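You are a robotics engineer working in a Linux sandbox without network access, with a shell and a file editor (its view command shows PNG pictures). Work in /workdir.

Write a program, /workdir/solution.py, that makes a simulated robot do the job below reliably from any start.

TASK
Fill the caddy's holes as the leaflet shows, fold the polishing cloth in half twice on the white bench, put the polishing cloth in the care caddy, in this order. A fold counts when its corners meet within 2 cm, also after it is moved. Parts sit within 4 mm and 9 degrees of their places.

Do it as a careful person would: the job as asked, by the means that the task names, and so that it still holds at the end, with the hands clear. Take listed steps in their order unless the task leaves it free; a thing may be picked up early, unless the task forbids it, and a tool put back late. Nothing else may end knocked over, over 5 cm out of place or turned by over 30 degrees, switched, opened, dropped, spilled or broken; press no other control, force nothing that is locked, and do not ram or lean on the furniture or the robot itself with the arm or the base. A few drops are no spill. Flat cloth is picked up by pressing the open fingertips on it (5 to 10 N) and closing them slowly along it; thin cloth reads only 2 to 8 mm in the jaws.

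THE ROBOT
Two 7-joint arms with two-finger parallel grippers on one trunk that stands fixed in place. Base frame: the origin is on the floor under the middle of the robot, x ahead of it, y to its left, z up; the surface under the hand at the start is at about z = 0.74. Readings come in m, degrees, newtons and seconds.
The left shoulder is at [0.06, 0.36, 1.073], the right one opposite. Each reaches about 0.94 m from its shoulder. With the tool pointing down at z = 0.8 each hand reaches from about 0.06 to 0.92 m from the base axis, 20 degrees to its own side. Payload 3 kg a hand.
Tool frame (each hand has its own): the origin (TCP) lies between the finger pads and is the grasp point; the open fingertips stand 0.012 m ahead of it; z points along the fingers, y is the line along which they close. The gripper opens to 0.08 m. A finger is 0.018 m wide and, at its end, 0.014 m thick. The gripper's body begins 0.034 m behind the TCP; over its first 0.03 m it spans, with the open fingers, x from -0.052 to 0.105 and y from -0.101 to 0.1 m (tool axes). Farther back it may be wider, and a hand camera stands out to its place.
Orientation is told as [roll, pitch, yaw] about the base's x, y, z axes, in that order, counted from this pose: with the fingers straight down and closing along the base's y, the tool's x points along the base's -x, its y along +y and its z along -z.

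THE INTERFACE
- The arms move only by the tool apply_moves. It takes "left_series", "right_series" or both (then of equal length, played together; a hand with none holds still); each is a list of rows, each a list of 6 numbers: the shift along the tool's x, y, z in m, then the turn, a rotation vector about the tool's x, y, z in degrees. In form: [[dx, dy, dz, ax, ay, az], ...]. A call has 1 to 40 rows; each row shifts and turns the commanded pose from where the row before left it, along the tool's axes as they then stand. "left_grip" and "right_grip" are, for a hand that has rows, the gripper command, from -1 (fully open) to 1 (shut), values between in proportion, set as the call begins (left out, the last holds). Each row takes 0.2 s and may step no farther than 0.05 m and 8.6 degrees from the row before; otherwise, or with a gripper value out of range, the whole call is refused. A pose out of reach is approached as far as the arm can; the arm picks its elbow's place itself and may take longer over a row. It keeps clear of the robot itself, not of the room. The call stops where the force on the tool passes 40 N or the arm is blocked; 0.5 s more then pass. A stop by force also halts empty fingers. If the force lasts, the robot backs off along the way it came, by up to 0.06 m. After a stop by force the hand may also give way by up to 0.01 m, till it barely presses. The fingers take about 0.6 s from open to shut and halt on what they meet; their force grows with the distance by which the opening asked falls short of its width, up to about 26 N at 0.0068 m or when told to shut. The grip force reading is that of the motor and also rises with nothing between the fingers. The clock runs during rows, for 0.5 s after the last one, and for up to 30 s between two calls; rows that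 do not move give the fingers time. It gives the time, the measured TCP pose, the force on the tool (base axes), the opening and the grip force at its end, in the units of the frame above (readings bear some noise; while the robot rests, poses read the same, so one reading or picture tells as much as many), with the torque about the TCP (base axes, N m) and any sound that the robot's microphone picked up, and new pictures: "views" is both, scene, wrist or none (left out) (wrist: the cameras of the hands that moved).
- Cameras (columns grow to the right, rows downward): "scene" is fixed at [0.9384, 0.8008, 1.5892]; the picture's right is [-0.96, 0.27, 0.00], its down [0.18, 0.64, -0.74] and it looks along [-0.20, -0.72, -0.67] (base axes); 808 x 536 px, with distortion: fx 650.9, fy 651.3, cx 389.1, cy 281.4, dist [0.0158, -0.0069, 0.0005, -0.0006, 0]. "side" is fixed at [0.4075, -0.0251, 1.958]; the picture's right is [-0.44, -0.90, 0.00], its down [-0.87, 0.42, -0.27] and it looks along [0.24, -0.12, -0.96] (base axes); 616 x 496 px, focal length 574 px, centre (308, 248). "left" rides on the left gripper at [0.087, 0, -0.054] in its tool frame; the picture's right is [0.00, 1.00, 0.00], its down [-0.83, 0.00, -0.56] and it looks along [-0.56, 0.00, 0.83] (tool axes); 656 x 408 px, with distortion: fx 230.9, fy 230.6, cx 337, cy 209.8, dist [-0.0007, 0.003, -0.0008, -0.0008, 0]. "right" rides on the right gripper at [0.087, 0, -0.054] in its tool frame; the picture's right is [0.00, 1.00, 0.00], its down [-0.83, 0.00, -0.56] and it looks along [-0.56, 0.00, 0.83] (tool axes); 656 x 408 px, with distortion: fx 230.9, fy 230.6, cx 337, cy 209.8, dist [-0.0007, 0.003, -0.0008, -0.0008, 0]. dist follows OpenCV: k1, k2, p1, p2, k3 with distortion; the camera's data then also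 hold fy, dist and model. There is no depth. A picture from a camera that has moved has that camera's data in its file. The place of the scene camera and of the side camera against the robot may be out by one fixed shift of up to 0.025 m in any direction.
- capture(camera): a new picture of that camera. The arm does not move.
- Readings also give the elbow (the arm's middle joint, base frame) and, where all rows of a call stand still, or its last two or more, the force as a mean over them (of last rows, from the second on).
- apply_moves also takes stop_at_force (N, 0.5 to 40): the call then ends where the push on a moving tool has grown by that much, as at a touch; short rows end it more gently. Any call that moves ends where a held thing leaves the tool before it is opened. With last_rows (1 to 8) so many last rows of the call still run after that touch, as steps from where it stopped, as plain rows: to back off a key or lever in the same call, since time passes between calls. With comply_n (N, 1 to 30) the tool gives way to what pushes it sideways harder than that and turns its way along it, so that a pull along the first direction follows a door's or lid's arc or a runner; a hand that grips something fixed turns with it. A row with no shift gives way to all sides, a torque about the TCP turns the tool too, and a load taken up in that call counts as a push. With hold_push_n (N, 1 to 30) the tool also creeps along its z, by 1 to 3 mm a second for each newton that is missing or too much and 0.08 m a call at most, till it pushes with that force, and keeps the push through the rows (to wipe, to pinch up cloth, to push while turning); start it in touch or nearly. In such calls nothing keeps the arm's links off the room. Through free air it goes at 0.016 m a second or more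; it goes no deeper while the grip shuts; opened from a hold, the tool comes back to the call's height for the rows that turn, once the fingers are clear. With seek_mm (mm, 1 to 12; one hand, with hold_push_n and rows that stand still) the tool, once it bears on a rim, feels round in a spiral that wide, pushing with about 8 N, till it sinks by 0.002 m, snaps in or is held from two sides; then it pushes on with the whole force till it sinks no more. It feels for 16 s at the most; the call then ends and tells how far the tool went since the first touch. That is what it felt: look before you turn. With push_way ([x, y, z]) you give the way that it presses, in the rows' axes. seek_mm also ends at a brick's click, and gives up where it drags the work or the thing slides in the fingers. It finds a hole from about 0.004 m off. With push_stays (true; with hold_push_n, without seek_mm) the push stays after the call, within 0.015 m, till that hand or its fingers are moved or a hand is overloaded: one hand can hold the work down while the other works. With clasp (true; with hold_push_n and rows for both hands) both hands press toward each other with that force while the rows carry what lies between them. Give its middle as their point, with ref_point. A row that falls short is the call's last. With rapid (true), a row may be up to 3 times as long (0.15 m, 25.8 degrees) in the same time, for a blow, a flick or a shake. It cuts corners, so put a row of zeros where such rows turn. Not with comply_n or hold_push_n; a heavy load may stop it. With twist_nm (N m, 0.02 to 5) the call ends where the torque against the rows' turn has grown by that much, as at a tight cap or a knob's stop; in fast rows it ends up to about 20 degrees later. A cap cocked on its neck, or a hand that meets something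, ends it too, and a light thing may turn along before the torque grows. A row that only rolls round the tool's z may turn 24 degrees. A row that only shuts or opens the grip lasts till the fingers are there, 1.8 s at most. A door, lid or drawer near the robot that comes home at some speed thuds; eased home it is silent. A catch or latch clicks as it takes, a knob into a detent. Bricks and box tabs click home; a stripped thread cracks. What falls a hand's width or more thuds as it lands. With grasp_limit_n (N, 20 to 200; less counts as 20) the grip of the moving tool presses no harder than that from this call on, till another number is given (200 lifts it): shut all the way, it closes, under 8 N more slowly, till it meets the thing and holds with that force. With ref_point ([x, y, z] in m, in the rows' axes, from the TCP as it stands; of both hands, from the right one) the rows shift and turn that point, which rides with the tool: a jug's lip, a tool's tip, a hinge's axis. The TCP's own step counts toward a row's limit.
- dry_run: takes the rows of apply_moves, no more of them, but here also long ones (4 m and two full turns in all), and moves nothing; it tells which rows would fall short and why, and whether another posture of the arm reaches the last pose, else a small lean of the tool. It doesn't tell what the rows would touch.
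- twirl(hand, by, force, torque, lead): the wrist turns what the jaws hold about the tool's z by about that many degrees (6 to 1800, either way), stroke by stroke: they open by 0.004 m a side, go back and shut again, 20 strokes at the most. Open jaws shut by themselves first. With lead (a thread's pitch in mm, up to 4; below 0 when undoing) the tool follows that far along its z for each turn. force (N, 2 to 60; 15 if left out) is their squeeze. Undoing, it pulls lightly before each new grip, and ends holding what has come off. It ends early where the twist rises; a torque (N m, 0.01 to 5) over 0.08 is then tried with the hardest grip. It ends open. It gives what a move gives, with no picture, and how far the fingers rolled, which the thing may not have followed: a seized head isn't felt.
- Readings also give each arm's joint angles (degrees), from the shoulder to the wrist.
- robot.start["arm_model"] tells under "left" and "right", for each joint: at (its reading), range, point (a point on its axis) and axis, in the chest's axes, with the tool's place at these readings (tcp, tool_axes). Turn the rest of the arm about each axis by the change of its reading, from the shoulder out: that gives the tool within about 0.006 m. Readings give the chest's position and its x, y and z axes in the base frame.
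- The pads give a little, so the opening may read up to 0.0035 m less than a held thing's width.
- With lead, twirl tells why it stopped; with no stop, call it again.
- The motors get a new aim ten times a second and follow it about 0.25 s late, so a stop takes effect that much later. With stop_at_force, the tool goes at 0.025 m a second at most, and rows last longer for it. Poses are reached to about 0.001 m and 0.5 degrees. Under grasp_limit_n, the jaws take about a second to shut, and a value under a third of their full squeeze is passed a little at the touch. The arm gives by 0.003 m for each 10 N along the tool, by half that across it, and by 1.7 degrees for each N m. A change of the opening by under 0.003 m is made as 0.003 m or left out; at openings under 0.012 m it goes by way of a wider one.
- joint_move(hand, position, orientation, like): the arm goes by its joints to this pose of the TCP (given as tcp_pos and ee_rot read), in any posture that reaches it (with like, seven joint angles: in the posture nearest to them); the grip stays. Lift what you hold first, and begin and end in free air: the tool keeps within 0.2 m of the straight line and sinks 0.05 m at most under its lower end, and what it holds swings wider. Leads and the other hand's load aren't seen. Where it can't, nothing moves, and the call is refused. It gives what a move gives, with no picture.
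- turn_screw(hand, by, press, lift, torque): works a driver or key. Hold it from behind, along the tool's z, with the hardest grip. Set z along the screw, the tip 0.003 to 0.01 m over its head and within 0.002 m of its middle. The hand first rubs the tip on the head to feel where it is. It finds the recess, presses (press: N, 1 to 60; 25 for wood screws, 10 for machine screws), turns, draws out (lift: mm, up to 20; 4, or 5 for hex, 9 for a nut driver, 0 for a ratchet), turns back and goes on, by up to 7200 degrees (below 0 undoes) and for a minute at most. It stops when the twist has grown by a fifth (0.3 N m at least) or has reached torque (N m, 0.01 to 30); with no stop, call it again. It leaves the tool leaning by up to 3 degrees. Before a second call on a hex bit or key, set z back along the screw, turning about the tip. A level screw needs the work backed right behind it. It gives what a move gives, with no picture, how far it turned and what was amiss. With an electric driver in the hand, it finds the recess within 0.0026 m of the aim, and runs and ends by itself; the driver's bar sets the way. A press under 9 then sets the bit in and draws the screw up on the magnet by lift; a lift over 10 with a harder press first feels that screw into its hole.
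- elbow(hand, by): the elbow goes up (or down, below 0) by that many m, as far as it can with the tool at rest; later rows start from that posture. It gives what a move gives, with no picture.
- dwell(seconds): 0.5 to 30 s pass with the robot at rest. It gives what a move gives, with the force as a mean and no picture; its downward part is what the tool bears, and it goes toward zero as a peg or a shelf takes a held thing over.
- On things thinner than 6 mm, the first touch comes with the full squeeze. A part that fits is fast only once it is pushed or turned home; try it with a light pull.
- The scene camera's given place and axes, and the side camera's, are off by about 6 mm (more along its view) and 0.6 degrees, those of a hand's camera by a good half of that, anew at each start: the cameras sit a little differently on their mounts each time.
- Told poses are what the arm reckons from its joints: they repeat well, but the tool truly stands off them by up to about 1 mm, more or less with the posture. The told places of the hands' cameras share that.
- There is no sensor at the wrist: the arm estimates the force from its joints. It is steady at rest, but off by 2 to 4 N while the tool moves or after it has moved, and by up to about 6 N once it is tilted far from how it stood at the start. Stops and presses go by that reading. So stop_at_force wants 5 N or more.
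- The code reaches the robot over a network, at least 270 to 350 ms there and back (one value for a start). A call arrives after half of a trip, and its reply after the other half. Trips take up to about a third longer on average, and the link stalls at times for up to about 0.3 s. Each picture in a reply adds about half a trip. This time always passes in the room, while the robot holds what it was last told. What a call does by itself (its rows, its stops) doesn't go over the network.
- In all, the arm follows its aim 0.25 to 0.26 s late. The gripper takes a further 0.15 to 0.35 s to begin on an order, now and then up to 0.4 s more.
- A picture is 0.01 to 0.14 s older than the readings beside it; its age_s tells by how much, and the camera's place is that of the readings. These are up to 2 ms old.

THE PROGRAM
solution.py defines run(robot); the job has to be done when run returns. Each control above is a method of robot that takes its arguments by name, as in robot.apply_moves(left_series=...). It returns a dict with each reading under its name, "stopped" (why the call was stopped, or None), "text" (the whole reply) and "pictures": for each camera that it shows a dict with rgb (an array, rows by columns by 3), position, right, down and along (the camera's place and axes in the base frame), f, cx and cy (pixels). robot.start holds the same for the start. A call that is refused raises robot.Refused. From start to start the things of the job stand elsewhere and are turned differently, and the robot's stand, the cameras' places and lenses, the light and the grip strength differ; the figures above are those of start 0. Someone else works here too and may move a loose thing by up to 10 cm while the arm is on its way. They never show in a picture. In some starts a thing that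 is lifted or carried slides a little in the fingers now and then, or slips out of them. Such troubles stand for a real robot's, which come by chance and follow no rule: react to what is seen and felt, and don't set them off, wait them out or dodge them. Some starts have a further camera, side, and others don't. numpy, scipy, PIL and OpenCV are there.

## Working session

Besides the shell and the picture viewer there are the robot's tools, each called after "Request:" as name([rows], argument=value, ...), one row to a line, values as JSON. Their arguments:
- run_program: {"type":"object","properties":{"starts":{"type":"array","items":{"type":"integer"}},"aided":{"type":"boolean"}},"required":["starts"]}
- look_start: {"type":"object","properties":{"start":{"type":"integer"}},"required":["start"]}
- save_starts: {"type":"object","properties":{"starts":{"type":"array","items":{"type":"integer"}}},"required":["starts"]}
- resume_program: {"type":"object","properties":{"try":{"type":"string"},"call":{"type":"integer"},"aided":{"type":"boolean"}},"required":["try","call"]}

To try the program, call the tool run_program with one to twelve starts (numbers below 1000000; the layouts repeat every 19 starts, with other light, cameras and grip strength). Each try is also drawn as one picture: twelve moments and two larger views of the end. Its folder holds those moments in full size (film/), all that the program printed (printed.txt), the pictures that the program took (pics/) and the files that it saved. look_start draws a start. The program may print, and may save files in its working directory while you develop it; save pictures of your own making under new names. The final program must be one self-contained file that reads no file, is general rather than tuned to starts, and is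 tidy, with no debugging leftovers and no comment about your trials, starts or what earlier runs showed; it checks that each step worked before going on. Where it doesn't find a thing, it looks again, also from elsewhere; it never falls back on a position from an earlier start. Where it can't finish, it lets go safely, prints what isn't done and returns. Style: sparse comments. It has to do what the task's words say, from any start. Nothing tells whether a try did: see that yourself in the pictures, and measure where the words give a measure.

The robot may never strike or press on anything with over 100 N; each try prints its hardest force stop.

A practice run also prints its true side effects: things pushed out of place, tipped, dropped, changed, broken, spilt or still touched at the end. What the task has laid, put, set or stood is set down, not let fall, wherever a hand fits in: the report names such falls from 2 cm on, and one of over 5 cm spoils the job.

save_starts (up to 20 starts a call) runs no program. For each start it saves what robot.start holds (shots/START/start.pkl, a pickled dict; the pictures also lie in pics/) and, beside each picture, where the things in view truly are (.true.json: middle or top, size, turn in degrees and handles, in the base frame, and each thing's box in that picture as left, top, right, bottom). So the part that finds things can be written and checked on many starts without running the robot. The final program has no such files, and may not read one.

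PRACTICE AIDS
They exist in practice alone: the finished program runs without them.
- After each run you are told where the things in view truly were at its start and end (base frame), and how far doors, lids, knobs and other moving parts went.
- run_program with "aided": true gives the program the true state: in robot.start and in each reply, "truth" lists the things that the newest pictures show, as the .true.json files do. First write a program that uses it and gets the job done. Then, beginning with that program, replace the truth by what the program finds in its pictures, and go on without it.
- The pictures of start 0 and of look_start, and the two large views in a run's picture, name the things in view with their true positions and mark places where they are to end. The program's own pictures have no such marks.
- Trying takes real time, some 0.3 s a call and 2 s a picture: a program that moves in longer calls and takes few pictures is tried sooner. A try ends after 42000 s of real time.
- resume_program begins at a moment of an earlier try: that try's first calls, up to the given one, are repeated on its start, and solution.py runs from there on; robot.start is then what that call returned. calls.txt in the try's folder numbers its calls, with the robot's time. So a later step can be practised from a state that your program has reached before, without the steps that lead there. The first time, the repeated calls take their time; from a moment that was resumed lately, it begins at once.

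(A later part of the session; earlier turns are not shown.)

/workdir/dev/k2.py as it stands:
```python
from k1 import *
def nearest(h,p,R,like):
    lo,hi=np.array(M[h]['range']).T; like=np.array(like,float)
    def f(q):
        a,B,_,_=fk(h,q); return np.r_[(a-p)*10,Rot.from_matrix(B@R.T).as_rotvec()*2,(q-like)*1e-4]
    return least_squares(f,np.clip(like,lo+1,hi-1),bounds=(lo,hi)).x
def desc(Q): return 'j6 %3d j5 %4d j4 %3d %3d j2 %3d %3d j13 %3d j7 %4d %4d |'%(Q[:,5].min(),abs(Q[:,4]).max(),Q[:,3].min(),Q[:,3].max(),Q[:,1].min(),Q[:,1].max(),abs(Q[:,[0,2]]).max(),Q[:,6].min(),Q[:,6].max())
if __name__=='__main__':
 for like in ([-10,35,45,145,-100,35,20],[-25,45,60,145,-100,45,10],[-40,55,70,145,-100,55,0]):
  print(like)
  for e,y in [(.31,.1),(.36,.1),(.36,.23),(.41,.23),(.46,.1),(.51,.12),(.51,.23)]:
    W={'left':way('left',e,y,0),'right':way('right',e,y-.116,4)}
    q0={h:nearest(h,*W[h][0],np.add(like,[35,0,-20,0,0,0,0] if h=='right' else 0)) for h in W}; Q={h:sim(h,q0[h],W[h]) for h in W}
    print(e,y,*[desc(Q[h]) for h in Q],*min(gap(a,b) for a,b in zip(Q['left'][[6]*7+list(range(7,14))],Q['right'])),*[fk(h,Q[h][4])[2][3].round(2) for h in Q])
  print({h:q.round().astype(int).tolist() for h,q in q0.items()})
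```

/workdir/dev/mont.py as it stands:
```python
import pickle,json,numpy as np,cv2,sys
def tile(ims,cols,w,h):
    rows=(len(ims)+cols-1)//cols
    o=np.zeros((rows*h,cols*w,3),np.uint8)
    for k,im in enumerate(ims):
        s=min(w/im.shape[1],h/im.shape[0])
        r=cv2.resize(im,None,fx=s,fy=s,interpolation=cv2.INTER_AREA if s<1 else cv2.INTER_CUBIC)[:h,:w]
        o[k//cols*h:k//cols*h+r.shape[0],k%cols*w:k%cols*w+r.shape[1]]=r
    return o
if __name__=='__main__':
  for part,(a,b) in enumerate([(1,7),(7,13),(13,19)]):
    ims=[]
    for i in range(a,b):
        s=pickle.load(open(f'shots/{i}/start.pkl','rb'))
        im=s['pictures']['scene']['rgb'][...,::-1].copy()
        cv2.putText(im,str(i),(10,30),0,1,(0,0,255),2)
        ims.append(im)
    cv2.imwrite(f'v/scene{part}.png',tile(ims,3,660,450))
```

```bash
cd /workdir; grep -nE '^#|!!|heard|sound' runs/032_start1912/log.txt | cut -c1-200 | sed -n '8,110p'
```

```text
19:# hover polish bottle ([-0.9, -0.6, 0.5], 0) 1.0 0.62
22:  carry polish bottle r [0.6585, -0.1244, 0.8852] [-0.2, -0.1, -23.5] F [1.0, 1.1, 2.9] w 0.0 61.7 J [15, 30, 7, 106, -5, 45, 48] !! stopped in row 3 (right hand): the held thing left the tool; the
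28:# locate polish bottle ([-0.5, -1.6, 0.5], 0) 1.0 0.66
29:#   up oil bottle ([0.0, -1.9, 0.0], 0) 1.0 0.6
30:#   askew oil bottle ([0.2, -1.5, -2.1], 0) 1.0 0.64
31:# locate oil bottle ([0.0, -1.9, 0.0], 0) 1.0 0.6
32:# locate brush ([0.2, -1.2, 0.1], 0) 1.0 0.65
33:# plan polish bottle right 0 roll 0 110.0 0.049 0.049 [ 0.5757 -0.2203  0.748 ]
35:# hover polish bottle ([-1.3, -1.7, 0.5], 0) 1.0 0.5
39:# spot [-15.0, -75.0, 60.0] 2
41:# held (1.0, np.float64(0.0), 0, 0.72, 0.67) polish bottle ([0.4, -1.3, -0.9], 0) 1.0 0
42:# hole polish bottle [0.1, -0.3]
45:  in r [0.5755, -0.2197, 0.8582] [-0.1, -0.3, 20.4] F [-0.4, 1.8, 3.5] w 0.0235 109.0 J [7, 18, 8, 131, -5, 31, -2] !! stopped in row 16 (right hand): the force on the tool changed by as much as wa
46:# probe 0 0 0.2
49:# seated 112 polish bottle ([-0.2, -1.9, 0.5], 0) 1.0 0
50:# plan oil bottle right 12 roll 0 96.8 0.049 0.048 [ 0.5736 -0.2748  0.748 ]
52:# hover oil bottle ([-0.8, -1.7, 0.0], 0) 1.0 0.53
56:# spot [-75.0, -30.0, 60.0] 2
57:  carry oil bottle r [0.4992, -0.3045, 0.9046] [0.0, -11.9, 64.5] F [2.7, 2.0, 2.1] w 0.0 127.0 J [-16, -2, 23, 151, 25, 26, -80] !! stopped in row 16 (right hand): the held thing left the tool; th
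63:#   up oil bottle ([-0.9, 0.3, 0.0], 0) 1.0 0.37
64:#   askew oil bottle ([7.8, -8.6, -1.3], 0) 0.97 0.34
65:# locate oil bottle ([-0.9, 0.3, 0.0], 0) 1.0 0.37
71:#   up oil bottle ([346.1, 17.9, -6.0], 0) 1.0 0.28
72:#   askew oil bottle ([309.4, 48.5, -9.7], 0) -0.22 0.36
73:# locate oil bottle ([346.1, 17.9, -6.0], 0) 1.0 0.28
77:#   up oil bottle ([-0.4, -0.7, 0.0], 0) 1.0 0.37
78:#   askew oil bottle ([8.2, 8.4, -1.4], 0) 0.96 0.36
79:# locate oil bottle ([-0.4, -0.7, 0.0], 0) 1.0 0.37
80:# plan oil bottle right 12 roll 0 96.8 0.049 0.049 [ 0.5739 -0.2756  0.748 ]
82:# hover oil bottle ([0.0, -1.9, 0.0], 0) 1.0 0.22
86:# spot [-75.0, -30.0, 60.0] 2
88:# held (1.0, np.float64(0.0), 0, 0.33, 0.28) oil bottle ([0.4, -0.8, -1.1], 1) 1.0 0
89:# hole oil bottle [-0.1, -0.7]
92:  in r [0.5744, -0.2761, 0.8449] [0.1, -11.8, 84.1] F [0.9, -0.6, 2.2] w 0.0235 217.6 J [-5, 18, 13, 134, 17, 26, -92] !! stopped in row 16 (right hand): the force on the tool changed by as much as
93:# probe 0 0 0.1
96:# seated 220 oil bottle ([-1.4, -0.3, 0.0], 0) 1.0 0
97:# plan marker right 12 roll 0 81.8 0.049 0.048 [ 0.5719 -0.3172  0.748 ]
99:# hover marker ([-0.4, -1.3, 0.0], 0) 1.0 0.48
103:# spot [-75.0, 0.0, 60.0] 2
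105:# held (1.0, np.float64(0.0), 0, 0.59, 0.55) marker ([-0.1, -1.4, -1.4], 0) 1.0 0
106:# hole marker [-0.1, -0.9]
109:  in r [0.5719, -0.3181, 0.8295] [0.1, -11.9, 89.5] F [-0.5, 0.7, 2.0] w 0.0181 244.6 J [-5, 20, 8, 134, 20, 27, -105] !! stopped in row 15 (right hand): the force on the tool changed by as much a
110:# probe 0 0 -0.3
113:# seated 248 marker ([0.2, -1.5, 0.0], 0) 1.0 0
114:# plan brush right 12 roll 0 78.8 0.049 0.049 [ 0.5706 -0.3534  0.748 ]
116:# hover brush ([-0.3, -2.7, 0.1], 0) 1.0 0.57
120:# spot [-75.0, 30.0, 60.0] 2
122:# held (0.0, np.float64(-1.1), 0, 0.51, 0.47) brush ([-0.2, -2.1, -0.8], 1) 1.0 0
123:# hole brush [-0.4, -0.7]
126:  in r [0.5707, -0.3532, 0.8261] [0.0, -12.0, 85.9] F [0.3, -1.0, 3.9] w 0.0138 271.9 J [-8, 20, 7, 135, 22, 27, -106] !! stopped in row 16 (right hand): the force on the tool changed by as much a
127:# probe 0 0 -0.7
130:# seated 275 brush ([-0.4, -2.3, 0.1], 0) 1.0 0
131:# plan red crayon right -36 roll 0 54.6 0.049 0.044 [ 0.569  -0.3892  0.748 ]
133:# hover red crayon ([-0.2, -0.0, 0.0], 0) 1.0 0.6
137:# spot [-75.0, -15.0, 60.0] 2
139:# held (0.0, np.float64(0.0), 0, 0.56, 0.56) red crayon ([-0.3, 0.8, -0.5], 0) 1.0 0
140:# hole red crayon [0.8, 0.1]
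143:  in r [0.5709, -0.3888, 0.8022] [-0.6, 36.0, -78.7] F [0.4, 0.6, 2.2] w 0.0189 304.7 J [-9, 30, -3, 121, 43, 55, 33] !! stopped in row 16 (right hand): the force on the tool changed by as much as
144:# probe 0 0 -0.4
147:# seated 308 red crayon ([-0.4, 0.6, 0.0], 0) 1.0 0
148:# plan yellow crayon right -24 roll 0 54.0 0.049 0.044 [ 0.5689 -0.4263  0.748 ]
150:# hover yellow crayon ([-0.0, 0.6, 0.0], 0) 1.0 0.69
154:# spot [-75.0, 15.0, 60.0] 2
156:# held (2.0, np.float64(0.0), 0, 0.54, 0.5) yellow crayon ([0.5, -0.8, -0.7], 0) 1.0 0
157:# hole yellow crayon [0.7, -0.0]
158:  in r [0.5664, -0.4257, 0.8641] [-0.3, 23.9, -92.4] F [-1.3, -1.3, 2.6] w 0.0 328.9 J [-7, 17, -6, 130, 37, 44, 50] !! stopped in row 5 (right hand): the held thing left the tool; the commanded p
164:#   up yellow crayon ([11.7, -0.3, 26.0], 90) 1.0 0.41
165:#   askew yellow crayon ([-0.3, -0.5, -2.2], 90) 0.0 0.58
166:# locate yellow crayon ([-0.3, -0.5, -2.2], 90) 0.0 0.58
170:#   up yellow crayon ([-11.8, -3.5, 26.0], 90) 1.0 0.36
171:#   askew yellow crayon ([0.3, -0.7, -1.5], 90) 0.0 0.53
172:# locate yellow crayon ([0.3, -0.7, -1.5], 90) 0.0 0.53
173:# plan yellow crayon right 88 roll -9 31.4 0.044 -0.151 [0.5382 0.0733 0.75  ]
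174:# nudge yellow crayon right [1.3, 40.0, 0.0] [1.9, 59.0, 0.0] False [ 0.02  0.5  -0.87]
183:#   up yellow crayon ([3.7, -0.0, 26.0], 90) 1.0 0.44
184:#   askew yellow crayon ([0.6, -1.3, -2.4], 90) 0.0 0.55
185:# locate yellow crayon ([3.7, -0.0, 26.0], 90) 1.0 0.44
191:#   up yellow crayon ([-18.8, 2.5, 26.0], 90) 1.0 0.42
192:#   askew yellow crayon ([0.2, -1.5, -0.9], 90) 0.0 0.68
193:# locate yellow crayon ([0.2, -1.5, -0.9], 90) 0.0 0.68
197:#   up yellow crayon ([-2.1, -3.0, 26.0], 90) 1.0 0.39
198:#   askew yellow crayon ([0.6, -1.1, -2.1], 90) 0.0 0.53
199:# locate yellow crayon ([0.6, -1.1, -2.1], 90) 0.0 0.53
202:# plan yellow crayon right 88 roll 0 14.8 0.047 -0.151 [0.5382 0.0733 0.75  ]
204:# hover yellow crayon ([0.2, -0.6, -0.2], 90) 0.0 0.54
205:  down yellow crayon r [0.4692, -0.3733, 0.7827] [-0.2, 2.0, -5.5] F [-0.4, 2.7, 2.9] w 0.0354 462.9 J [0, 17, -2, 152, 2, 14, 2] !! stopped in row 7 (right hand): the force on the tool passed its
206:  down yellow crayon r [0.4692, -0.3732, 0.7826] [-0.2, 2.0, -5.5] F [-1.4, 3.0, 4.2] w 0.0354 464.2 J [0, 17, -2, 152, 2, 14, 3] !! stopped in row 2 (right hand): the force on the tool changed by
211:#   up yellow crayon ([-14.1, 1.4, 26.0], 90) 1.0 0.44
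212:#   askew yellow crayon ([0.4, -1.1, -1.4], 90) 0.0 0.56
213:# locate yellow crayon ([-14.1, 1.4, 26.0], 90) 1.0 0.44
219:#   up yellow crayon ([-18.6, 2.2, 26.0], 90) 1.0 0.44
220:#   askew yellow crayon ([-0.4, -1.7, -2.1], 90) 0.0 0.7
221:# locate yellow crayon ([-0.4, -1.7, -2.1], 90) 0.0 0.7
225:#   up yellow crayon ([-5.8, -2.5, 26.0], 90) 1.0 0.39
226:#   askew yellow crayon ([0.6, -0.9, -1.8], 90) 0.0 0.53
227:# locate yellow crayon ([0.6, -0.9, -1.8], 90) 0.0 0.53
228:# plan yellow crayon right 88 roll 0 14.8 0.047 -0.151 [0.5382 0.0733 0.75  ]
230:# hover yellow crayon ([0.0, -0.5, -0.3], 90) 0.0 0.55
231:  down yellow crayon r [0.4683, -0.3727, 0.7826] [0.1, 2.0, -5.4] F [0.9, 0.0, 2.6] w 0.0351 539.0 J [11, 17, -10, 151, 13, 14, -6] !! stopped in row 7 (right hand): the force on the tool changed 
232:  down yellow crayon r [0.4683, -0.3725, 0.7826] [0.1, 2.0, -5.3] F [1.1, 0.7, 2.0] w 0.0351 540.3 J [11, 17, -10, 151, 13, 14, -6] !! stopped in row 2 (right hand): the force on the tool changed 
237:#   up yellow crayon ([-20.5, 1.6, 26.0], 90) 1.0 0.45
238:#   askew yellow crayon ([0.7, -1.3, -1.7], 90) 0.0 0.55
239:# locate yellow crayon ([-20.5, 1.6, 26.0], 90) 1.0 0.45
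```

```bash
cd /workdir; sed -n 158,182p runs/032_start1912/log.txt | cut -c1-180; echo; grep -n 'red crayon\| in r' runs/032_start1918/log.txt | tail -16 | cut -c1-150; sed -n '212,230p' runs/032_start1918/log.txt | cut -c1-150; python dev/tags.py v/a.png 3 520 032 "search yellow crayon:right:0" "search yellow crayon:right:1" "search yellow crayon:right:2" 1918 1912
```

```text
  in r [0.5664, -0.4257, 0.8641] [-0.3, 23.9, -92.4] F [-1.3, -1.3, 2.6] w 0.0 328.9 J [-7, 17, -6, 130, 37, 44, 50] !! stopped in row 5 (right hand): the held thing left the tool;
  up yellow crayon r [0.5661, -0.4256, 0.8638] [-0.2, 23.9, -92.4] F [-1.1, -1.4, 2.5] w 0.0351 330.5 J [-7, 17, -6, 130, 37, 44, 50]  
  up yellow crayon r [0.5664, -0.4261, 0.9096] [-0.2, 23.8, -92.5] F [1.8, 0.2, 3.2] w 0.0351 331.8 J [-7, 11, -7, 130, 34, 49, 55]  
  search yellow crayon r [0.5343, -0.3874, 0.9798] [-0.1, 4.9, -49.9] F [1.2, 0.1, 2.6] w 0.0797 335.4 J [-1, -4, -4, 136, 4, 51, 43]  
  search yellow crayon r [0.5283, -0.4573, 0.9803] [0.2, 4.9, 39.9] F [0.0, -0.2, 4.9] w 0.0797 339.7 J [-2, -3, -8, 136, -5, 50, -47]  
  search yellow crayon r [0.5988, -0.4645, 0.9795] [0.2, 4.7, 129.9] F [-1.5, 0.5, 3.9] w 0.0797 343.9 J [-3, 5, -7, 128, -4, 44, -138]  
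#   up yellow crayon ([11.7, -0.3, 26.0], 90) 1.0 0.41
#   askew yellow crayon ([-0.3, -0.5, -2.2], 90) 0.0 0.58
# locate yellow crayon ([-0.3, -0.5, -2.2], 90) 0.0 0.58
  search yellow crayon r [0.4604, -0.3884, 0.9397] [0.2, 4.6, -49.8] F [0.6, 0.9, 4.3] w 0.0797 353.3 J [-3, -11, -2, 152, 5, 42, 41]  
  search yellow crayon r [0.4548, -0.4586, 0.94] [0.0, 5.3, 39.9] F [-0.5, -1.0, 2.8] w 0.0797 357.5 J [-1, -10, -12, 151, -10, 42, -46]  
  search yellow crayon r [0.5242, -0.4645, 0.9401] [-0.1, 4.9, 130.0] F [-0.8, -2.3, 4.0] w 0.0797 361.8 J [6, -2, -18, 144, -6, 34, -137]  
#   up yellow crayon ([-11.8, -3.5, 26.0], 90) 1.0 0.36
#   askew yellow crayon ([0.3, -0.7, -1.5], 90) 0.0 0.53
# locate yellow crayon ([0.3, -0.7, -1.5], 90) 0.0 0.53
# plan yellow crayon right 88 roll -9 31.4 0.044 -0.151 [0.5382 0.0733 0.75  ]
# nudge yellow crayon right [1.3, 40.0, 0.0] [1.9, 59.0, 0.0] False [ 0.02  0.5  -0.87]
  nudge yellow crayon r [0.4866, -0.4671, 0.8449] [0.1, 30.3, -91.5] F [-1.8, -0.6, 0.4] w 0.0 374.4 J [2, 14, -23, 139, 47, 50, 32]  
  nudge yellow crayon r [0.487, -0.4662, 0.7649] [-0.2, 29.9, -92.0] F [-0.2, -0.2, 2.2] w 0.0 378.4 J [-1, 27, -18, 135, 57, 46, 23]  
  nudge yellow crayon r [0.4887, -0.4094, 0.7644] [-0.2, 29.7, -92.3] F [0.3, -3.7, 2.9] w 0.0 382.3 J [3, 25, -14, 138, 62, 41, 25]  
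  nudge yellow crayon r [0.4878, -0.4075, 0.8444] [-0.2, 29.8, -92.1] F [-0.3, 0.5, 2.1] w 0.0 383.9 J [5, 12, -18, 143, 50, 45, 37]  
  nudge yellow crayon r [0.4879, -0.4076, 0.8443] [-0.2, 29.9, -92.1] F [-0.3, 0.6, 2.2] w 0.0797 385.6 J [5, 12, -18, 143, 50, 45, 37]  
  search yellow crayon r [0.4565, -0.3293, 0.9796] [-0.1, 4.8, -50.1] F [-1.1, 0.2, 1.9] w 0.0797 388.9 J [12, -17, -9, 151, 2, 49, 53]  
  search yellow crayon r [0.4517, -0.3994, 0.9796] [0.1, 4.6, 40.0] F [0.7, 1.1, 2.7] w 0.0797 393.1 J [19, -19, -24, 151, -14, 50, -34]  
  search yellow crayon r [0.5218, -0.406, 0.9797] [0.2, 5.0, 130.4] F [-1.1, 1.0, 3.7] w 0.0797 397.3 J [31, -10, -36, 144, -14, 42, -125]  

86:  hover red crayon r [0.5917, -0.109, 0.8959] [0.1, -32.2, -29.9] F [-0.3, -3.2, 1.2] w 0.035 177.3 J [62, 21, -34, 128, -43, 24, 98]  
87:# hover red crayon ([1.0, 0.0, 0.0], 0) 1.0 0.64
88:  down red crayon r [0.591, -0.1096, 0.7943] [0.1, -31.7, -29.9] F [0.8, -1.0, 2.3] w 0.035 182.6 J [62, 38, -36, 125, -40, 12, 104]  
89:  down red crayon r [0.5909, -0.1096, 0.7944] [0.1, -31.7, -29.9] F [0.9, -1.0, 2.5] w 0.0188 184.1 J [62, 38, -36, 125, -40, 12, 104]  
90:  carry red crayon r [0.5908, -0.1096, 0.8294] [0.1, -31.7, -29.9] F [0.7, -1.8, -0.9] w 0.0188 185.8 J [63, 32, -36, 126, -40, 15, 101]  
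92:  carry red crayon r [0.6749, -0.4146, 0.8635] [-0.3, -31.9, 26.0] F [1.0, -0.3, 0.2] w 0.0188 191.0 J [-7, 40, -14, 100, -115, -33, 84]  
93:# held (1.0, np.float64(0.0), 0, 0.64, 0.58) red crayon ([-0.1, -0.7, -1.0], 0) 1.0 0
94:# hole red crayon [1.6, 0.1]
95:  in r [0.6753, -0.46, 0.854] [0.3, -32.0, 25.6] F [-0.8, -0.4, 1.5] w 0.0188 193.4 J [-20, 43, -3, 94, -127, -32, 89]  
96:  in r [0.675, -0.4596, 0.8334] [-0.2, -32.3, 25.9] F [-2.8, 0.1, 1.2] w 0.0188 195.3 J [-22, 44, -1, 95, -125, -30, 85]  
97:  in r [0.674, -0.4602, 0.8022] [0.2, -32.0, 25.8] F [0.7, -0.3, 0.3] w 0.0188 199.6 J [-24, 48, 1, 94, -123, -28, 81] !! stopped in row 16 (right 
99:  up red crayon r [0.6741, -0.4601, 0.8022] [0.2, -32.0, 25.8] F [0.8, -0.4, 0.5] w 0.0347 201.1 J [-24, 48, 1, 94, -123, -28, 81]  
100:  up red crayon r [0.6738, -0.4599, 0.9099] [0.2, -32.0, 25.7] F [-0.7, -0.1, -0.8] w 0.0347 203.0 J [-30, 38, 13, 90, -152, -33, 112]  
101:# seated 203 red crayon ([0.9, 0.1, 0.0], 0) 1.0 0
196:  in l [0.6102, -0.0002, 0.7938] [-0.2, 12.3, 142.0] F [1.0, -1.8, 0.1] w 0.0188 301.1 J [20, 40, 13, 110, -19, 19, -172] !! stopped in row 11 (le
301:  File "solution.py", line 1556, in run
  filled r [0.6529, -0.3837, 0.9328] [-0.8, -27.7, 22.5] F [-1.0, -2.9, -0.3] w 0.0799 323.1 J [-4, 29, -8, 99, -144, -33, 120]  
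!! short filled [([-5.2, -165.8, -107.2], 78)]
  filled r [0.653, -0.3836, 0.9327] [-0.8, -27.7, 22.5] F [-1.0, -3.0, -0.3] w 0.0799 324.6 J [-4, 29, -8, 99, -144, -33, 120]  
  filled r [0.652, -0.3821, 0.934] [-0.8, -27.7, 22.5] F [1.2, -1.1, -0.3] w 0.0799 326.1 J [-4, 29, -9, 99, -144, -33, 120]  
!! short filled [([0.1, -93.8, -106.0], 37)]
  filled r [0.6521, -0.3823, 0.934] [-0.8, -27.7, 22.5] F [1.2, -1.1, -0.5] w 0.0799 327.6 J [-4, 29, -9, 99, -144, -33, 120]  
  filled r [0.652, -0.3821, 0.934] [-1.6, -27.6, 24.4] F [-0.9, -1.5, -1.4] w 0.0799 329.1 J [-4, 29, -8, 99, -145, -33, 118]  
!! short filled [([-70.3, -87.6, -106.0], 109)]
  filled r [0.652, -0.3814, 0.934] [-1.6, -27.6, 24.4] F [-0.2, -0.6, -0.3] w 0.0799 330.6 J [-4, 29, -8, 99, -145, -33, 118]  
# place filled caddy ([-16.0, 51.0], np.float64(0.4)) 0.57
# place filled holder ([-0.5, -0.8], np.float64(-0.2)) 0.42
# note not seated polish bottle
  search polish bottle r [0.6523, -0.3804, 0.934] [-1.6, -27.6, 23.4] F [0.3, -0.2, -0.5] w 0.0799 333.1 J [-3, 29, -9, 99, -145, -32, 120]  
!! short search polish bottle [([-142.1, -22.3, -46.0], 79)]
  search polish bottle r [0.6523, -0.3806, 0.9341] [-1.6, -27.6, 23.4] F [0.3, -0.2, -0.4] w 0.0799 334.6 J [-3, 29, -9, 99, -145, -32, 120]  
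  search polish bottle r [0.6534, -0.381, 0.9339] [-1.6, -27.6, 23.4] F [-0.1, 0.8, -0.6] w 0.0799 336.1 J [-3, 29, -9, 99, -145, -32, 120]  
!! short search polish bottle [([-134.8, 47.6, -46.1], 37)]
  search polish bottle r [0.6533, -0.381, 0.934] [-1.6, -27.6, 23.4] F [0.0, 0.8, -0.5] w 0.0799 337.6 J [-3, 29, -9, 99, -145, -32, 120]  
  search polish bottle r [0.6541, -0.3814, 0.9338] [-2.4, -27.5, 25.3] F [-0.7, -1.1, -0.1] w 0.0799 339.2 J [-4, 29, -9, 99, -145, -33, 118]  Traceback (most recent call last):
  File "/workdir/dev/tags.py", line 18, in <module>
    p=spec.split(':'); g=get(run,s,p[0],p[1],int(p[2]) if len(p)>2 and p[2] else -1)
                         ~~~^^^^^^^^^^^^^^^^^^^^^^^^^^^^^^^^^^^^^^^^^^^^^^^^^^^^^^^^
  File "/workdir/dev/tags.py", line 11, in get
    c=[x for x in pics(run,start) if x['tag']==tag and cam in x['pics']]
                  ~~~~^^^^^^^^^^^
  File "/workdir/dev/tags.py", line 6, in pics
    d=f'/workdir/runs/{run}_start{start}'; r=pickle.load(open(d+'/rec.pkl','rb'))
                                                         ~~~~^^^^^^^^^^^^^^^^^^^
FileNotFoundError: [Errno 2] No such file or directory: '/workdir/runs/032_startsearch yellow crayon:right:1/rec.pkl'
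```

```bash
cd /workdir; cat src/b2_parts.py; cat dev/case.py; cat dev/tags.py
```

```text
def side_frame(view, feet, axes):
    eye = view.place()[0] - feet
    toward = unit(eye - (eye * axes).sum(-1, keepdims=True) * axes)
    return eye, toward, np.cross(axes, toward)


def colour_fit(view, name, feet, axes):
    """How well the colours match a part at each pose (foot, axis), and the share of it in view."""
    marks = []
    for lo, hi, r, colour in KINDS[name].bands:
        pale = colour in ("label", "white", "grey")
        for h in np.linspace(lo, hi, 5 if hi - lo > 30 else 3)[1:-1]:
            for side in (-1, 1):
                marks.append((h, 0.82 * r, 0.57 * r * side, colour, 0.35 if pale else 1.0))
                marks += [] if pale else [(h, 0, (1.15 * r + 4) * side, colour, -0.6)]
    marks += [(hi, 0.4 * r * side, 0, colour, 0.7 if pale else 2.0) for side in (-1, 1)]
    h, front, aside, colours, weight = (np.array(column) for column in zip(*marks))
    eye, toward, across = side_frame(view, feet, axes)
    uv = view.project(feet[:, None] + np.c_[h, front, aside] / 1000 @ np.stack([axes, toward, across], 1))
    facing = (unit(eye - axes * hi / 2000) * axes).sum(1, keepdims=True)
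    weight = weight * np.where(h == hi, np.maximum(facing, 0) ** 3, np.minimum(3 * (1 - facing ** 2) + 0.1, 1))
    match = sum((sample(view.like(c), uv[:, colours == c]) * weight[:, colours == c]).sum(1) for c in set(colours))
    share = np.maximum(weight, 0)
    return match / share.sum(1), (view.sees(uv) * share).sum(1) / share.sum(1)


def outline_fit(view, name, feet, axes, blur):
    """Contrast across the part's outline and band edges; blur is the half step in pixels."""
    bands = KINDS[name].bands
    eye, toward, across = side_frame(view, feet, axes)
    along = (eye * axes).sum(-1)
    total = count = 0
    for lo, hi, r, colour in bands:
        r, last = r / 1000, hi == bands[-1][1]
        cos = np.minimum(r / np.maximum((eye * toward).sum(-1), 1e-6), 1)[:, None]
        points, ways = [], []
        for side in (-1, 1):
            out = toward * cos + side * across * np.sqrt(1 - cos ** 2)
            for h in np.linspace(lo, hi, 2 + max(2, int(hi - lo) // 8))[1:-1]:
                points.append(feet + axes * h / 1000 + out * r)
                ways.append(out)
        for h, sign in ((lo, -1), (hi, 1)):
            open_end = (last if sign > 0 else lo == 0) & (sign * (along - h / 1000) > 0)
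            if len(bands) > 2 and h == bands[2][1]:
                continue
            for turn in np.linspace(-1.1, 1.1, 7):
                out = np.where(open_end[:, None], -1, 1) * toward * np.cos(turn) + across * np.sin(turn)
                points.append(feet + axes * h / 1000 + out * r)
                ways.append(np.where(open_end[:, None], out, sign * axes))
        points, ways = np.stack(points, 1), np.stack(ways, 1)
        uv = view.project(points)
        step = unit(view.project(points + ways * 0.001) - uv) * blur
        contrast = norm(sample(view.rgb, uv + step) - sample(view.rgb, uv - step))
        inside = sample(view.like(colour), uv - step * (1 + 1 / blur))
        total = total + (contrast / (contrast + 0.4) * np.sqrt(inside) * view.sees(uv + step)).sum(1)
        count += uv.shape[1]
    return total / count


def climb(score, start, spread, rounds=7, count=120):
    """Seek the best score near the start by ever narrower random tries."""
    rng = np.random.default_rng(0)
    best, scale = np.array(start, float), 1.0
    for _ in range(rounds):
        tries = best + rng.normal(size=(count, len(best))) * spread * scale
        tries[0] = best
        scores = score(tries, scale)
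        best, scale = tries[np.argsort(scores)[-max(3, count // 20):]].mean(0), scale * 0.6
    return best


def agreement(views, name, feet, axes, outlined=True):
    match, seen = np.sum([colour_fit(v, name, feet, axes) for v in views], 0)
    if outlined:
        match = 0.5 * match + sum(outline_fit(v, name, feet, axes, 1.5) for v in views)
    return match / (seen + 0.3)


def refine_part(views, name, foot, axis, within=0.004):
    """Best pose near the given one, and how well it agrees with the views."""
    upright = axis[2] > 0.99
    half = height(name) / 2
    side = X if upright else unit(np.cross(Z, axis))

    def poses(x):
        if upright:
            return np.c_[x, np.full(len(x), foot[2])], np.tile(Z, (len(x), 1))
        axes = unit(axis + (side * x[:, 3:4] + np.cross(axis, side) * x[:, 4:5]) / half)
        return x[:, :3] - axes * half, axes

    def score(x, scale):
        feet, axes = poses(x)
        sunk = np.maximum(BENCH + radius(name) * norm(axes[:, :2]) - np.minimum(feet[:, 2], (feet + axes * half)[:, 2]), 0)
        return sum(outline_fit(v, name, feet, axes, max(1.0, 0.7 * within * scale * v.f[0] / norm(v.given - foot)))
                   + 0.2 * scale * colour_fit(v, name, feet, axes)[0] for v in views) - 50 * sunk

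    start = foot[:2] if upright else np.r_[foot + axis * half, 0, 0]
    feet, axes = poses(climb(score, start, within, *((7, 60) if upright else (9, 250)))[None])
    quality = agreement(views, name, feet, axes)[0]
    axis = unit(at(axes[0], 0)) if abs(axes[0, 2]) < 0.14 else axes[0]
    return feet[0] + (axes[0] - axis) * half, axis, quality


def held_pose(view, name, foot, axis):
    """Pose of a part that may have slid or swung between the pads."""
    tcp, R = view.tool
    tries = grid(np.arange(-0.006, 0.034, 0.001), np.arange(-50, 51) * 0.02).reshape(-1, 2)
    swing = Rot.from_rotvec(R[:, 1] * tries[:, 1:])
    feet, axes = tcp + swing.apply(foot - tcp - axis * tries[:, :1]), swing.apply(axis)
    score = outline_fit(view, name, feet, axes, 2.0) + 0.5 * colour_fit(view, name, feet, axes)[0]
    i = (score - 0.033 * np.log1p(((tries / [0.002, 0.015]) ** 2).sum(1))).argmax()
    DBG.held = (mm(tries[i, 0]), round(np.degrees(tries[i, 1]), 1), 0, round(float(score[i]), 2), round(float(score[norm(tries).argmin()]), 2))  #D
    return feet[i], axes[i]


def seek_part(views, name, box, askew, taken, floors):
    """Best pose of a part, upright or else askew, within the box (x0, x1, y0, y1) and not inside the taken balls.

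    floors: gives the places above or below some spots where the part could stand.
    """
    step = 0.006 if askew else 0.004
    spots = grid(np.arange(box[0], box[1], step), np.arange(box[2], box[3], step), [0.0]).reshape(-1, 3)
    lo, hi, _, colour = KINDS[name].bands[int(name == "marker")]
    band = (lo + hi) / 2000
    if askew:
        lying = [(radius(name) + dz, (0, -0.28, 0.28), 10) for dz in (0, 0.012, 0.03)]
        feet = axes = np.zeros((0, 3))
        for level, rises, turn in lying + [(band + dz, (2.5, 5), 20) for dz in (0.004, 0.034)]:
            middles = spots + Z * (BENCH + level)
            middles = middles[np.argsort(from_above(views, lambda v: v.like(colour), middles)[0])[-120:]]
            ways = unit(np.vstack([heading(np.arange(0, 360, turn)) + Z * rise for rise in rises]))
            feet = np.vstack([feet, (middles[:, None] - ways * band).reshape(-1, 3)])
            axes = np.vstack([axes, np.tile(ways, (len(middles), 1))])
        lowest = feet[:, 2] + np.minimum(axes[:, 2], 0) * height(name) - radius(name) * norm(axes[:, :2])
        keep = lowest > BENCH - 0.008
    else:
        feet = floors(name, spots)
        axes = np.tile(Z, (len(feet), 1))
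        keep = from_above(views, lambda v: v.like(colour), feet + Z * band)[0] > 0.1
    for ball in taken:
        keep &= norm(feet + axes * band - ball[:3]) > ball[3] + 0.005
    feet, axes = feet[keep], axes[keep]
    if not len(feet):
        return None, None, 0.0
    best = np.argsort(agreement(views, name, feet, axes, outlined=False))[-1500:]
    feet, axes = feet[best], axes[best]
    scores = agreement(views, name, feet, axes)
    found = []
    for _ in range(4):
        i = scores.argmax()
        found.append(refine_part(views, name, feet[i], axes[i], step * 0.8))
        scores[(norm(feet - feet[i]) < 0.02) & (axes @ axes[i] > 0.9)] = -1
    DBG.alt = sorted(round(float(f[2]), 2) for f in found)  #D
    return max(found, key=lambda f: f[2])


def part_balls(name, foot, axis):
    return np.array([[*(foot + axis * h / 1000), r / 1000] for lo, hi, r, _ in KINDS[name].bands
                     for h in np.linspace(lo + min(r, 4), hi - 0.6 * r, 1 + int((hi - lo) / 8))])


def slab_balls(middle, a, b, r=0.002):
    u, v = (np.linspace(-1, 1, int(norm(side) / 0.007) + 2) for side in (a, b))
    points = middle + grid(u, v).reshape(-1, 2) @ [a, b]
    return np.c_[points, np.full(len(points), r)]


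def find_leaflet(views):
    """Balls covering the leaflet's sloping face, from features matched between the views."""
    sift, matcher, marks, points = cv2.SIFT_create(contrastThreshold=0.02), cv2.BFMatcher(), [], []
    for view in views:
        grey = np.uint8(np.clip(view.rgb.mean(2) * 170, 0, 255))
        keys, codes = sift.detectAndCompute(grey, np.uint8(view.free))
        marks.append((view.place()[0], view.rays(np.array([k.pt for k in keys])), codes))
    for i, (a, rays_a, codes_a) in enumerate(marks):
        for b, rays_b, codes_b in marks[:i]:
            for m, second in matcher.knnMatch(codes_a, codes_b, k=2):
                u, v = rays_a[m.queryIdx], rays_b[m.trainIdx]
                if m.distance < 0.85 * second.distance and u @ v < 0.995:
                    s, t = np.linalg.lstsq(np.c_[u, -v], b - a, rcond=None)[0]
                    if min(s, t) > 0.05 and norm(a + s * u - b - t * v) < 0.003:
                        points.append(a + s * u)
    points = np.reshape(points, (-1, 3))
    points = points[(abs(points - [0.95, 0, 0.885]) < [0.3, 0.55, 0.125]).all(1)]
    best = []
    for yaw in np.arange(-30, 30.1, 1.0):
        feet = points @ heading(yaw) - (points[:, 2] - BENCH) * LEAFLET_SLOPE
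        for foot in feet:
            best = max(best, points[abs(feet - foot) < 0.004], key=len)
            if len(best) == (abs(feet - foot) < 0.004).sum():
                ahead, offset = heading(yaw), foot
    if len(best) < 12:
        return None
    left = np.cross(Z, ahead)
    lo, hi = np.percentile(best @ left, [3, 97])
    DBG.leaf = (len(best), len(points), bearing(ahead), ahead * offset + left * (lo + hi) / 2, hi - lo, np.linalg.lstsq(np.c_[best[:, 2], best @ left, np.ones(len(best))], best @ ahead, rcond=None)[0][0])  #D
    rise = (ahead * LEAFLET_SLOPE + Z) * 0.1325
    return slab_balls(at(ahead * offset + left * (lo + hi) / 2, BENCH) + rise, rise, left * max(0.43 - (hi - lo) / 2, 0.23), 0.004)


def find_edge(views):
    """x of the white bench's near edge."""
    xs, ys = np.arange(0.17, 0.66, 0.001), np.arange(-0.25, 0.25, 0.01)
    points, found = grid(xs, ys, [BENCH])[:, :, 0], []
    for view in views:
        uv = view.project(points)
        light = sample(view.rgb, uv).min(2)
        step = np.roll(light, -2, 0) - np.roll(light, 2, 0)
        lit = ndimage.minimum_filter1d(sample(view.like("white"), uv), 9, axis=0)
        for j, y in enumerate(ys):
            peaks = np.flatnonzero((step[:, j] > 0.15) & (np.roll(lit[:, j], -9) > 0.4) & np.roll(view.sees(uv[:, j]), 6)
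                                   & (step[:, j] == ndimage.maximum_filter1d(step[:, j], 11)))
            found += [(xs[i - 4:i + 5] @ step[i - 4:i + 5, j] / step[i - 4:i + 5, j].sum(), y) for i in peaks if 4 < i < len(xs) - 12]
    found = np.reshape(found, (-1, 2))
    close = max((found[abs(found[:, 0] - x) < 0.004] for x in found[:, 0]), key=len, default=[])
    return np.median(close[:, 0]) if len(close) >= 12 else None
# case.py RUN:START:name[:k] ... rebuild the job at the k-th search for that part, then plan
import sys,time; sys.path.insert(0,'/workdir/dev')
from mc import *; from tags import pics; import cv2
def view(j,x):
    P=dict(x['pics']['right']); P['rgb']=cv2.imread(f"{x['dir']}/pics/{x['no']}_right.png")[...,::-1]; j.reading={**x,'pictures':{'right':P}}; return j.view('right')
def case(arg):
    run,s,key,*k=arg.split(':'); name=next(n for n in m.KINDS if n.startswith(key)); r=pics(run,s); j=m.Filler(F(int(s))); m.L=lambda *a:None
    V=[view(j,x) for x in r[:6]]; j.find_caddy(V,m.rough_caddy(V,m.KINDS),True); j.leaflet=m.find_leaflet(V); j.edge=m.find_edge(V)
    I=[];i=0
    while i<len(r)-2:
        if all(x['tag']=='search '+name and 'right' in x['pics'] for x in r[i:i+3]) and np.ptp([x['right_tcp_pos'][1] for x in r[i:i+3]])<.15 and np.ptp([x['right_tcp_pos'][2] for x in r[i:i+3]])<.03: I.append(i); i+=3
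        else: i+=1
    i=I[min(int(k[0]),len(I)-1) if k else min(1,len(I)-1)]; m.DBG.T=r[0]['truth']; h=m.DBG.true('marker holder'); j.holder=np.r_[h['centre'][:2],h['yaw']+90]; m.DBG.T=r[i+2]['truth']
    for n in m.KINDS:
        t=m.DBG.true(n)
        if n!=name and t['tilt']<5:
            if m.norm(np.array(t['centre'][:2])-m.hole_place(j.caddy,n)[:2])<.005: j.seated.append(n)
            else: j.parts[n]=(np.array(t['centre'])-m.Z*m.height(n)/2,m.Z)
    V=[view(j,x) for x in r[i:i+3]]; c=np.mean([x['right_tcp_pos'] for x in r[i:i+3]],0); m.L=lambda *a:print('   ',*a); t=m.DBG.true(name)
    print(arg,i,t['centre'],t['tilt'],'local',((t['centre']-m.at(j.caddy,0))@m.about(m.Z,j.caddy[2]))[:2].round(3),'holder',m.DBG.true('marker holder')['centre'],j.holder.round(3))
    j.locate(V,(c[0]-.2,c[0]+.2,c[1]-.2,c[1]+.2),[name]); j.follow=j.play=j.search=j.park=lambda *a,**k:True
    return j,name,V
if __name__=='__main__':
    ims=[]
    for arg in sys.argv[1:]:
        j,name,V=case(arg)
        if name in j.parts:
            pl=j.plan(name,True)
            if pl: print('    p',pl[2].p)
            else: print('    nudge',j.nudge(name))
        v=V[1]; im=np.uint8(np.clip(v.rgb[...,::-1]*170,0,255)).copy(); uv=v.project(np.array(m.DBG.true(name)['centre'])).astype(int); x0,y0=np.clip(uv[0]-110,0,436),np.clip(uv[1]-80,0,248)
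        im=cv2.resize(im[y0:y0+160,x0:x0+220],None,fx=2,fy=2,interpolation=cv2.INTER_CUBIC); cv2.putText(im,arg,(5,20),0,.6,(0,255,255),2); ims.append(im)
    from mont import tile; cv2.imwrite('/workdir/v/case.png',tile(ims,4,440,320))
# tags.py OUT cols w RUN tag:cam[:k][:crop] starts...
import sys,cv2,glob,pickle,numpy as np
sys.path.insert(0,'/workdir/dev')
from mont import tile
def pics(run,start):
    d=f'/workdir/runs/{run}_start{start}'; r=pickle.load(open(d+'/rec.pkl','rb'))
    nos=sorted({f.split('/')[-1][:-4].split('_')[0] for f in glob.glob(d+'/pics/*.png')},key=int)
    for x,n in zip(r,nos): x['no']=n; x['dir']=d
    return r
def get(run,start,tag,cam,k=-1):
    c=[x for x in pics(run,start) if x['tag']==tag and cam in x['pics']]
    if not c or k>=len(c): return None
    return c[k],cv2.imread(f"{c[k]['dir']}/pics/{c[k]['no']}_{cam}.png")
if __name__=='__main__':
    out,cols,w,run=sys.argv[1],int(sys.argv[2]),int(sys.argv[3]),sys.argv[4]; ims=[]
    for s in sys.argv[6:]:
        for spec in sys.argv[5].split(','):
            p=spec.split(':'); g=get(run,s,p[0],p[1],int(p[2]) if len(p)>2 and p[2] else -1)
            im=g[1] if g else np.zeros((408,656,3),np.uint8)
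            if len(p)>3: x0,y0,x1,y1=map(int,p[3].split('.')); im=cv2.resize(im[y0:y1,x0:x1],None,fx=2,fy=2,interpolation=cv2.INTER_CUBIC)
            cv2.putText(im,f'{s} {p[0]}',(5,20),0,0.7,(0,255,255),2); ims.append(im)
    cv2.imwrite(out,tile(ims,cols,w,int(w*ims[0].shape[0]/ims[0].shape[1])))
```

```bash
cd /workdir; python dev/tags.py v/a.png 3 520 032 "search yellow crayon:right:0,search yellow crayon:right:2,search yellow crayon:right:7" 1918 1912; cat dev/fake2.py | head -80; cat dev/mc.py | head -60
```

```text
# cloth phase on a joint-level stand-in with made-up outlines: python dev/fake2.py STARTS
import sys,pickle,os,numpy as np,importlib.util
sys.path.insert(0,'/workdir/dev')
from lay import truth
from k2 import step,nearest,fk,gap,caps
src=open('/workdir/dev/fake.py').read(); exec(src[src.index('from scipy'):src.index('os.makedirs')].replace('n=int(sys.argv[1])',''))
sp=importlib.util.spec_from_file_location('s','/workdir/solution.py'); m=importlib.util.module_from_spec(sp); sp.loader.exec_module(m)
class G(F):
    def __init__(s): F.__init__(s); s.q={h:np.array(s.start[h+'_joint angles']) for h in m.HANDS}; s.bad={}; s.g={}; s.low=(9,); s.wide=0; s.j4=(0,)
    def note(s,h):
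        q=s.q[h]; cp=caps(h,q); s.low=min(s.low,*[(round(min(cp[k][0][2],cp[k][1][2])-cp[k][2],3),k,h,m.DBG.tag) for k in('up','fore')]); s.wide=max(s.wide,round(abs(cp['fore'][0][1]),2))
        s.j4=max(s.j4,(round(q[3]),h,m.DBG.tag))
        for k,b in (('j6',q[5]<12),('j5',abs(q[4])>155),('j4',q[3]>171 or q[3]<15),('j2',abs(q[1])>96),('j13',abs(q[[0,2]]).max()>155),('j7',not -200<q[6]<112)):
            if b: s.bad.setdefault(m.DBG.tag+' '+h[0],set()).add(k)
    def apply_moves(s,**k):
        for i in range(len(k.get('left_series') or k['right_series'])):
            r=F.apply_moves(s,**{a:(v[i:i+1] if 'series' in a else v) for a,v in k.items()}); r['clock']-=.8
            for h in m.HANDS:
                if h+'_series' in k: s.q[h]=step(h,s.q[h],np.array(r[h+'_tcp_pos']),Rot.from_euler('xyz',r[h+'_ee_rot'],degrees=True).as_matrix()@R0,2); s.note(h); r[h+'_joint angles']=s.q[h]
            if i%3==0:
                g_=gap(s.q['left'],s.q['right'])
                if g_[0]<.03:
                    s.g[m.DBG.tag]=min(s.g.get(m.DBG.tag,(1,)),g_)
        if k.get('right_grip')==1 and len(k['right_series'])==3 and 'left_grip' not in k: r['right_grip_width']=.0036
        r['clock']+=.8; return r
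    def joint_move(s,hand,position,orientation,like):
        s.q[hand]=nearest(hand,np.array(position),m.ori(orientation[2]),like); s.r[hand+'_joint angles']=s.q[hand]; return s.r
def poly(C): return np.vstack([np.linspace(a,b,200) for a,b in zip(C,np.roll(C,-1,0))])
def rect(x0,x1,y0,y1): return poly(np.array([[x0,y1,m.FLAT],[x0,y0,m.FLAT],[x1,y0,m.FLAT],[x1,y1,m.FLAT]]))
for n in map(int,sys.argv[1:]):
    os.makedirs(f'/tmp/f_start{n}',exist_ok=True); os.chdir(f'/tmp/f_start{n}'); open('log.txt','w'); T=truth(n%19); st={'shift':0}
    def survey(j):
        st['j']=j; j.edge=T['white benchT']['top'][0]-.35; c=T['care caddy']; j.caddy=np.r_[c['centre'][:2],c['yaw']+90]; h=T['marker holder']; j.holder=np.r_[h['centre'][:2],h['yaw']+90]
        j.seated=list(m.KINDS); j.cloth=np.array(T['polishing cloth']['centre'])
    def outline(view,near,*a):
        j=st['j']; t=m.DBG.tag; e=j.edge; y=j.lane()
        if t=='flat': return poly(np.array(T['polishing cloth']['own_corners']))+st['shift'],.09
        if t=='strip': return rect(e-.021,e+.283,y,y+.15),.044
        if t=='lift': x=j.pose('left')[0][0]; return rect(x+.02,x+.185,y,y+.15),.02
        if t=='end': return rect(j.cloth[0]-.05,j.cloth[0]+.05,j.cloth[1]-.05,j.cloth[1]+.05),.022
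        return rect(j.cloth[0]-.075,j.cloth[0]+.075,j.cloth[1]-.075,j.cloth[1]+.075),.022
    drag=m.Folder.drag
    def d2(j,p,yaw,to,turn=0):
        if m.DBG.tag=='flat': st['shift']=st['shift']+to-p
        drag(j,p,yaw,to,turn)
    m.Folder.survey=survey; m.outline=outline; m.unmoved=lambda *a:True; m.PARTS=False; m.Folder.drag=d2; m.View=lambda *a:None; m.Folder.renew=lambda *a:None; m.VAR=[{}]; m.rough_caddy=lambda v,e,l:l
    g=G(); m.run(g); m.Folder.drag=drag
    L=open('log.txt').read(); print(n,'lane %.3f'%st['j'].lane(),{k:' '.join(v) for k,v in g.bad.items()},{k:(float(v[0]),*v[1:]) for k,v in g.g.items()},g.low,g.j4,L[L.index('!! crash'):] if '!! crash' in L else L.split('\n')[-2])
# lying-part planner on random poses: python dev/mc.py N
import sys,pickle,os,numpy as np,importlib.util,collections
sys.path.insert(0,'/workdir/dev')
from lay import truth
sp=importlib.util.spec_from_file_location('s','/workdir/solution.py'); m=importlib.util.module_from_spec(sp); sp.loader.exec_module(m); m.L=lambda *a:m.__dict__.update(last=a)
class F:
    class Refused(Exception): pass
    def __init__(s,n): s.start=pickle.load(open(f'/workdir/shots/{n%19}/start.pkl','rb'))
    def dry_run(s,**k): return {'text':'every row is in reach'}
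def job(n,name):
    T=truth(n%19); j=m.Filler(F(n)); f=lambda k:next(t for q,t in T.items() if all(w in q for w in k.split()) and 'centre' in t and ('holder' in k)==('holder' in q))
    j.edge=T['white benchT']['top'][0]-.35; c=T['care caddy']; j.caddy=np.r_[c['centre'][:2],c['yaw']+90]; h=T['marker holder']; j.holder=np.r_[h['centre'][:2],h['yaw']+90]
    N=list(m.KINDS); j.seated=N[:N.index(name)]; j.parts={k:(np.array(f(k)['centre'])-m.Z*m.height(k)/2,m.Z) for k in N[N.index(name):]}; j.cloth=np.array(T['polishing cloth']['centre']); return j
if __name__=='__main__':
    rng=np.random.default_rng(0); C=collections.Counter()
    for i in range(int(sys.argv[1])):
        name=list(m.KINDS)[i%6]; n=rng.integers(19); j=job(n,name); B=j.balls(name); p0=j.parts[name][0]
        for _ in range(100):
            u=rng.random()**3; c=p0+(m.at(j.caddy,0)-p0)*u+rng.normal(size=3)*.05; ax=m.heading(rng.uniform(0,360)); loc=(c-m.at(j.caddy,0))@m.about(m.Z,j.caddy[2])
            tray=abs(loc[:2]).max()<.13; foot=m.at(c,(m.TRAY if tray else m.BENCH)+m.radius(name))-ax*m.height(name)/2; own=m.part_balls(name,foot,ax); low=B.copy(); low[(low[:,3]==.002),2]=foot[2]
            if c[0]>j.edge+.02 and (m.norm(own[:,None,:3]-low[:,:3])-own[:,3:]-low[:,3]).min()>0: break
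        j.parts[name]=(foot,ax)
        try: assert j.plan(name,True); g=m.last[-1]; r='hole' if g[2]==m.SOCKET else 'stand' if g[2]==m.BENCH else 'relay'
        except AssertionError:
            def ok(b,w=.022): return any(m.stances(h,foot,ax,g,b) for h in m.HANDS for g in m.grips(name,ax))
            flat=B[B[:,3]<=.002]
            r='dest' if ok(B) else 'narrow' if ok(B,.008) else 'parts' if ok(flat,.008) else 'walls' if ok(B[-1:]) else 'reach'
        C[name,'tray' if tray else 'bench',r]+=1
    D=collections.Counter()
    for k,v in C.items(): D[k[1:]]+=v
    print(sorted(D.items()))
```

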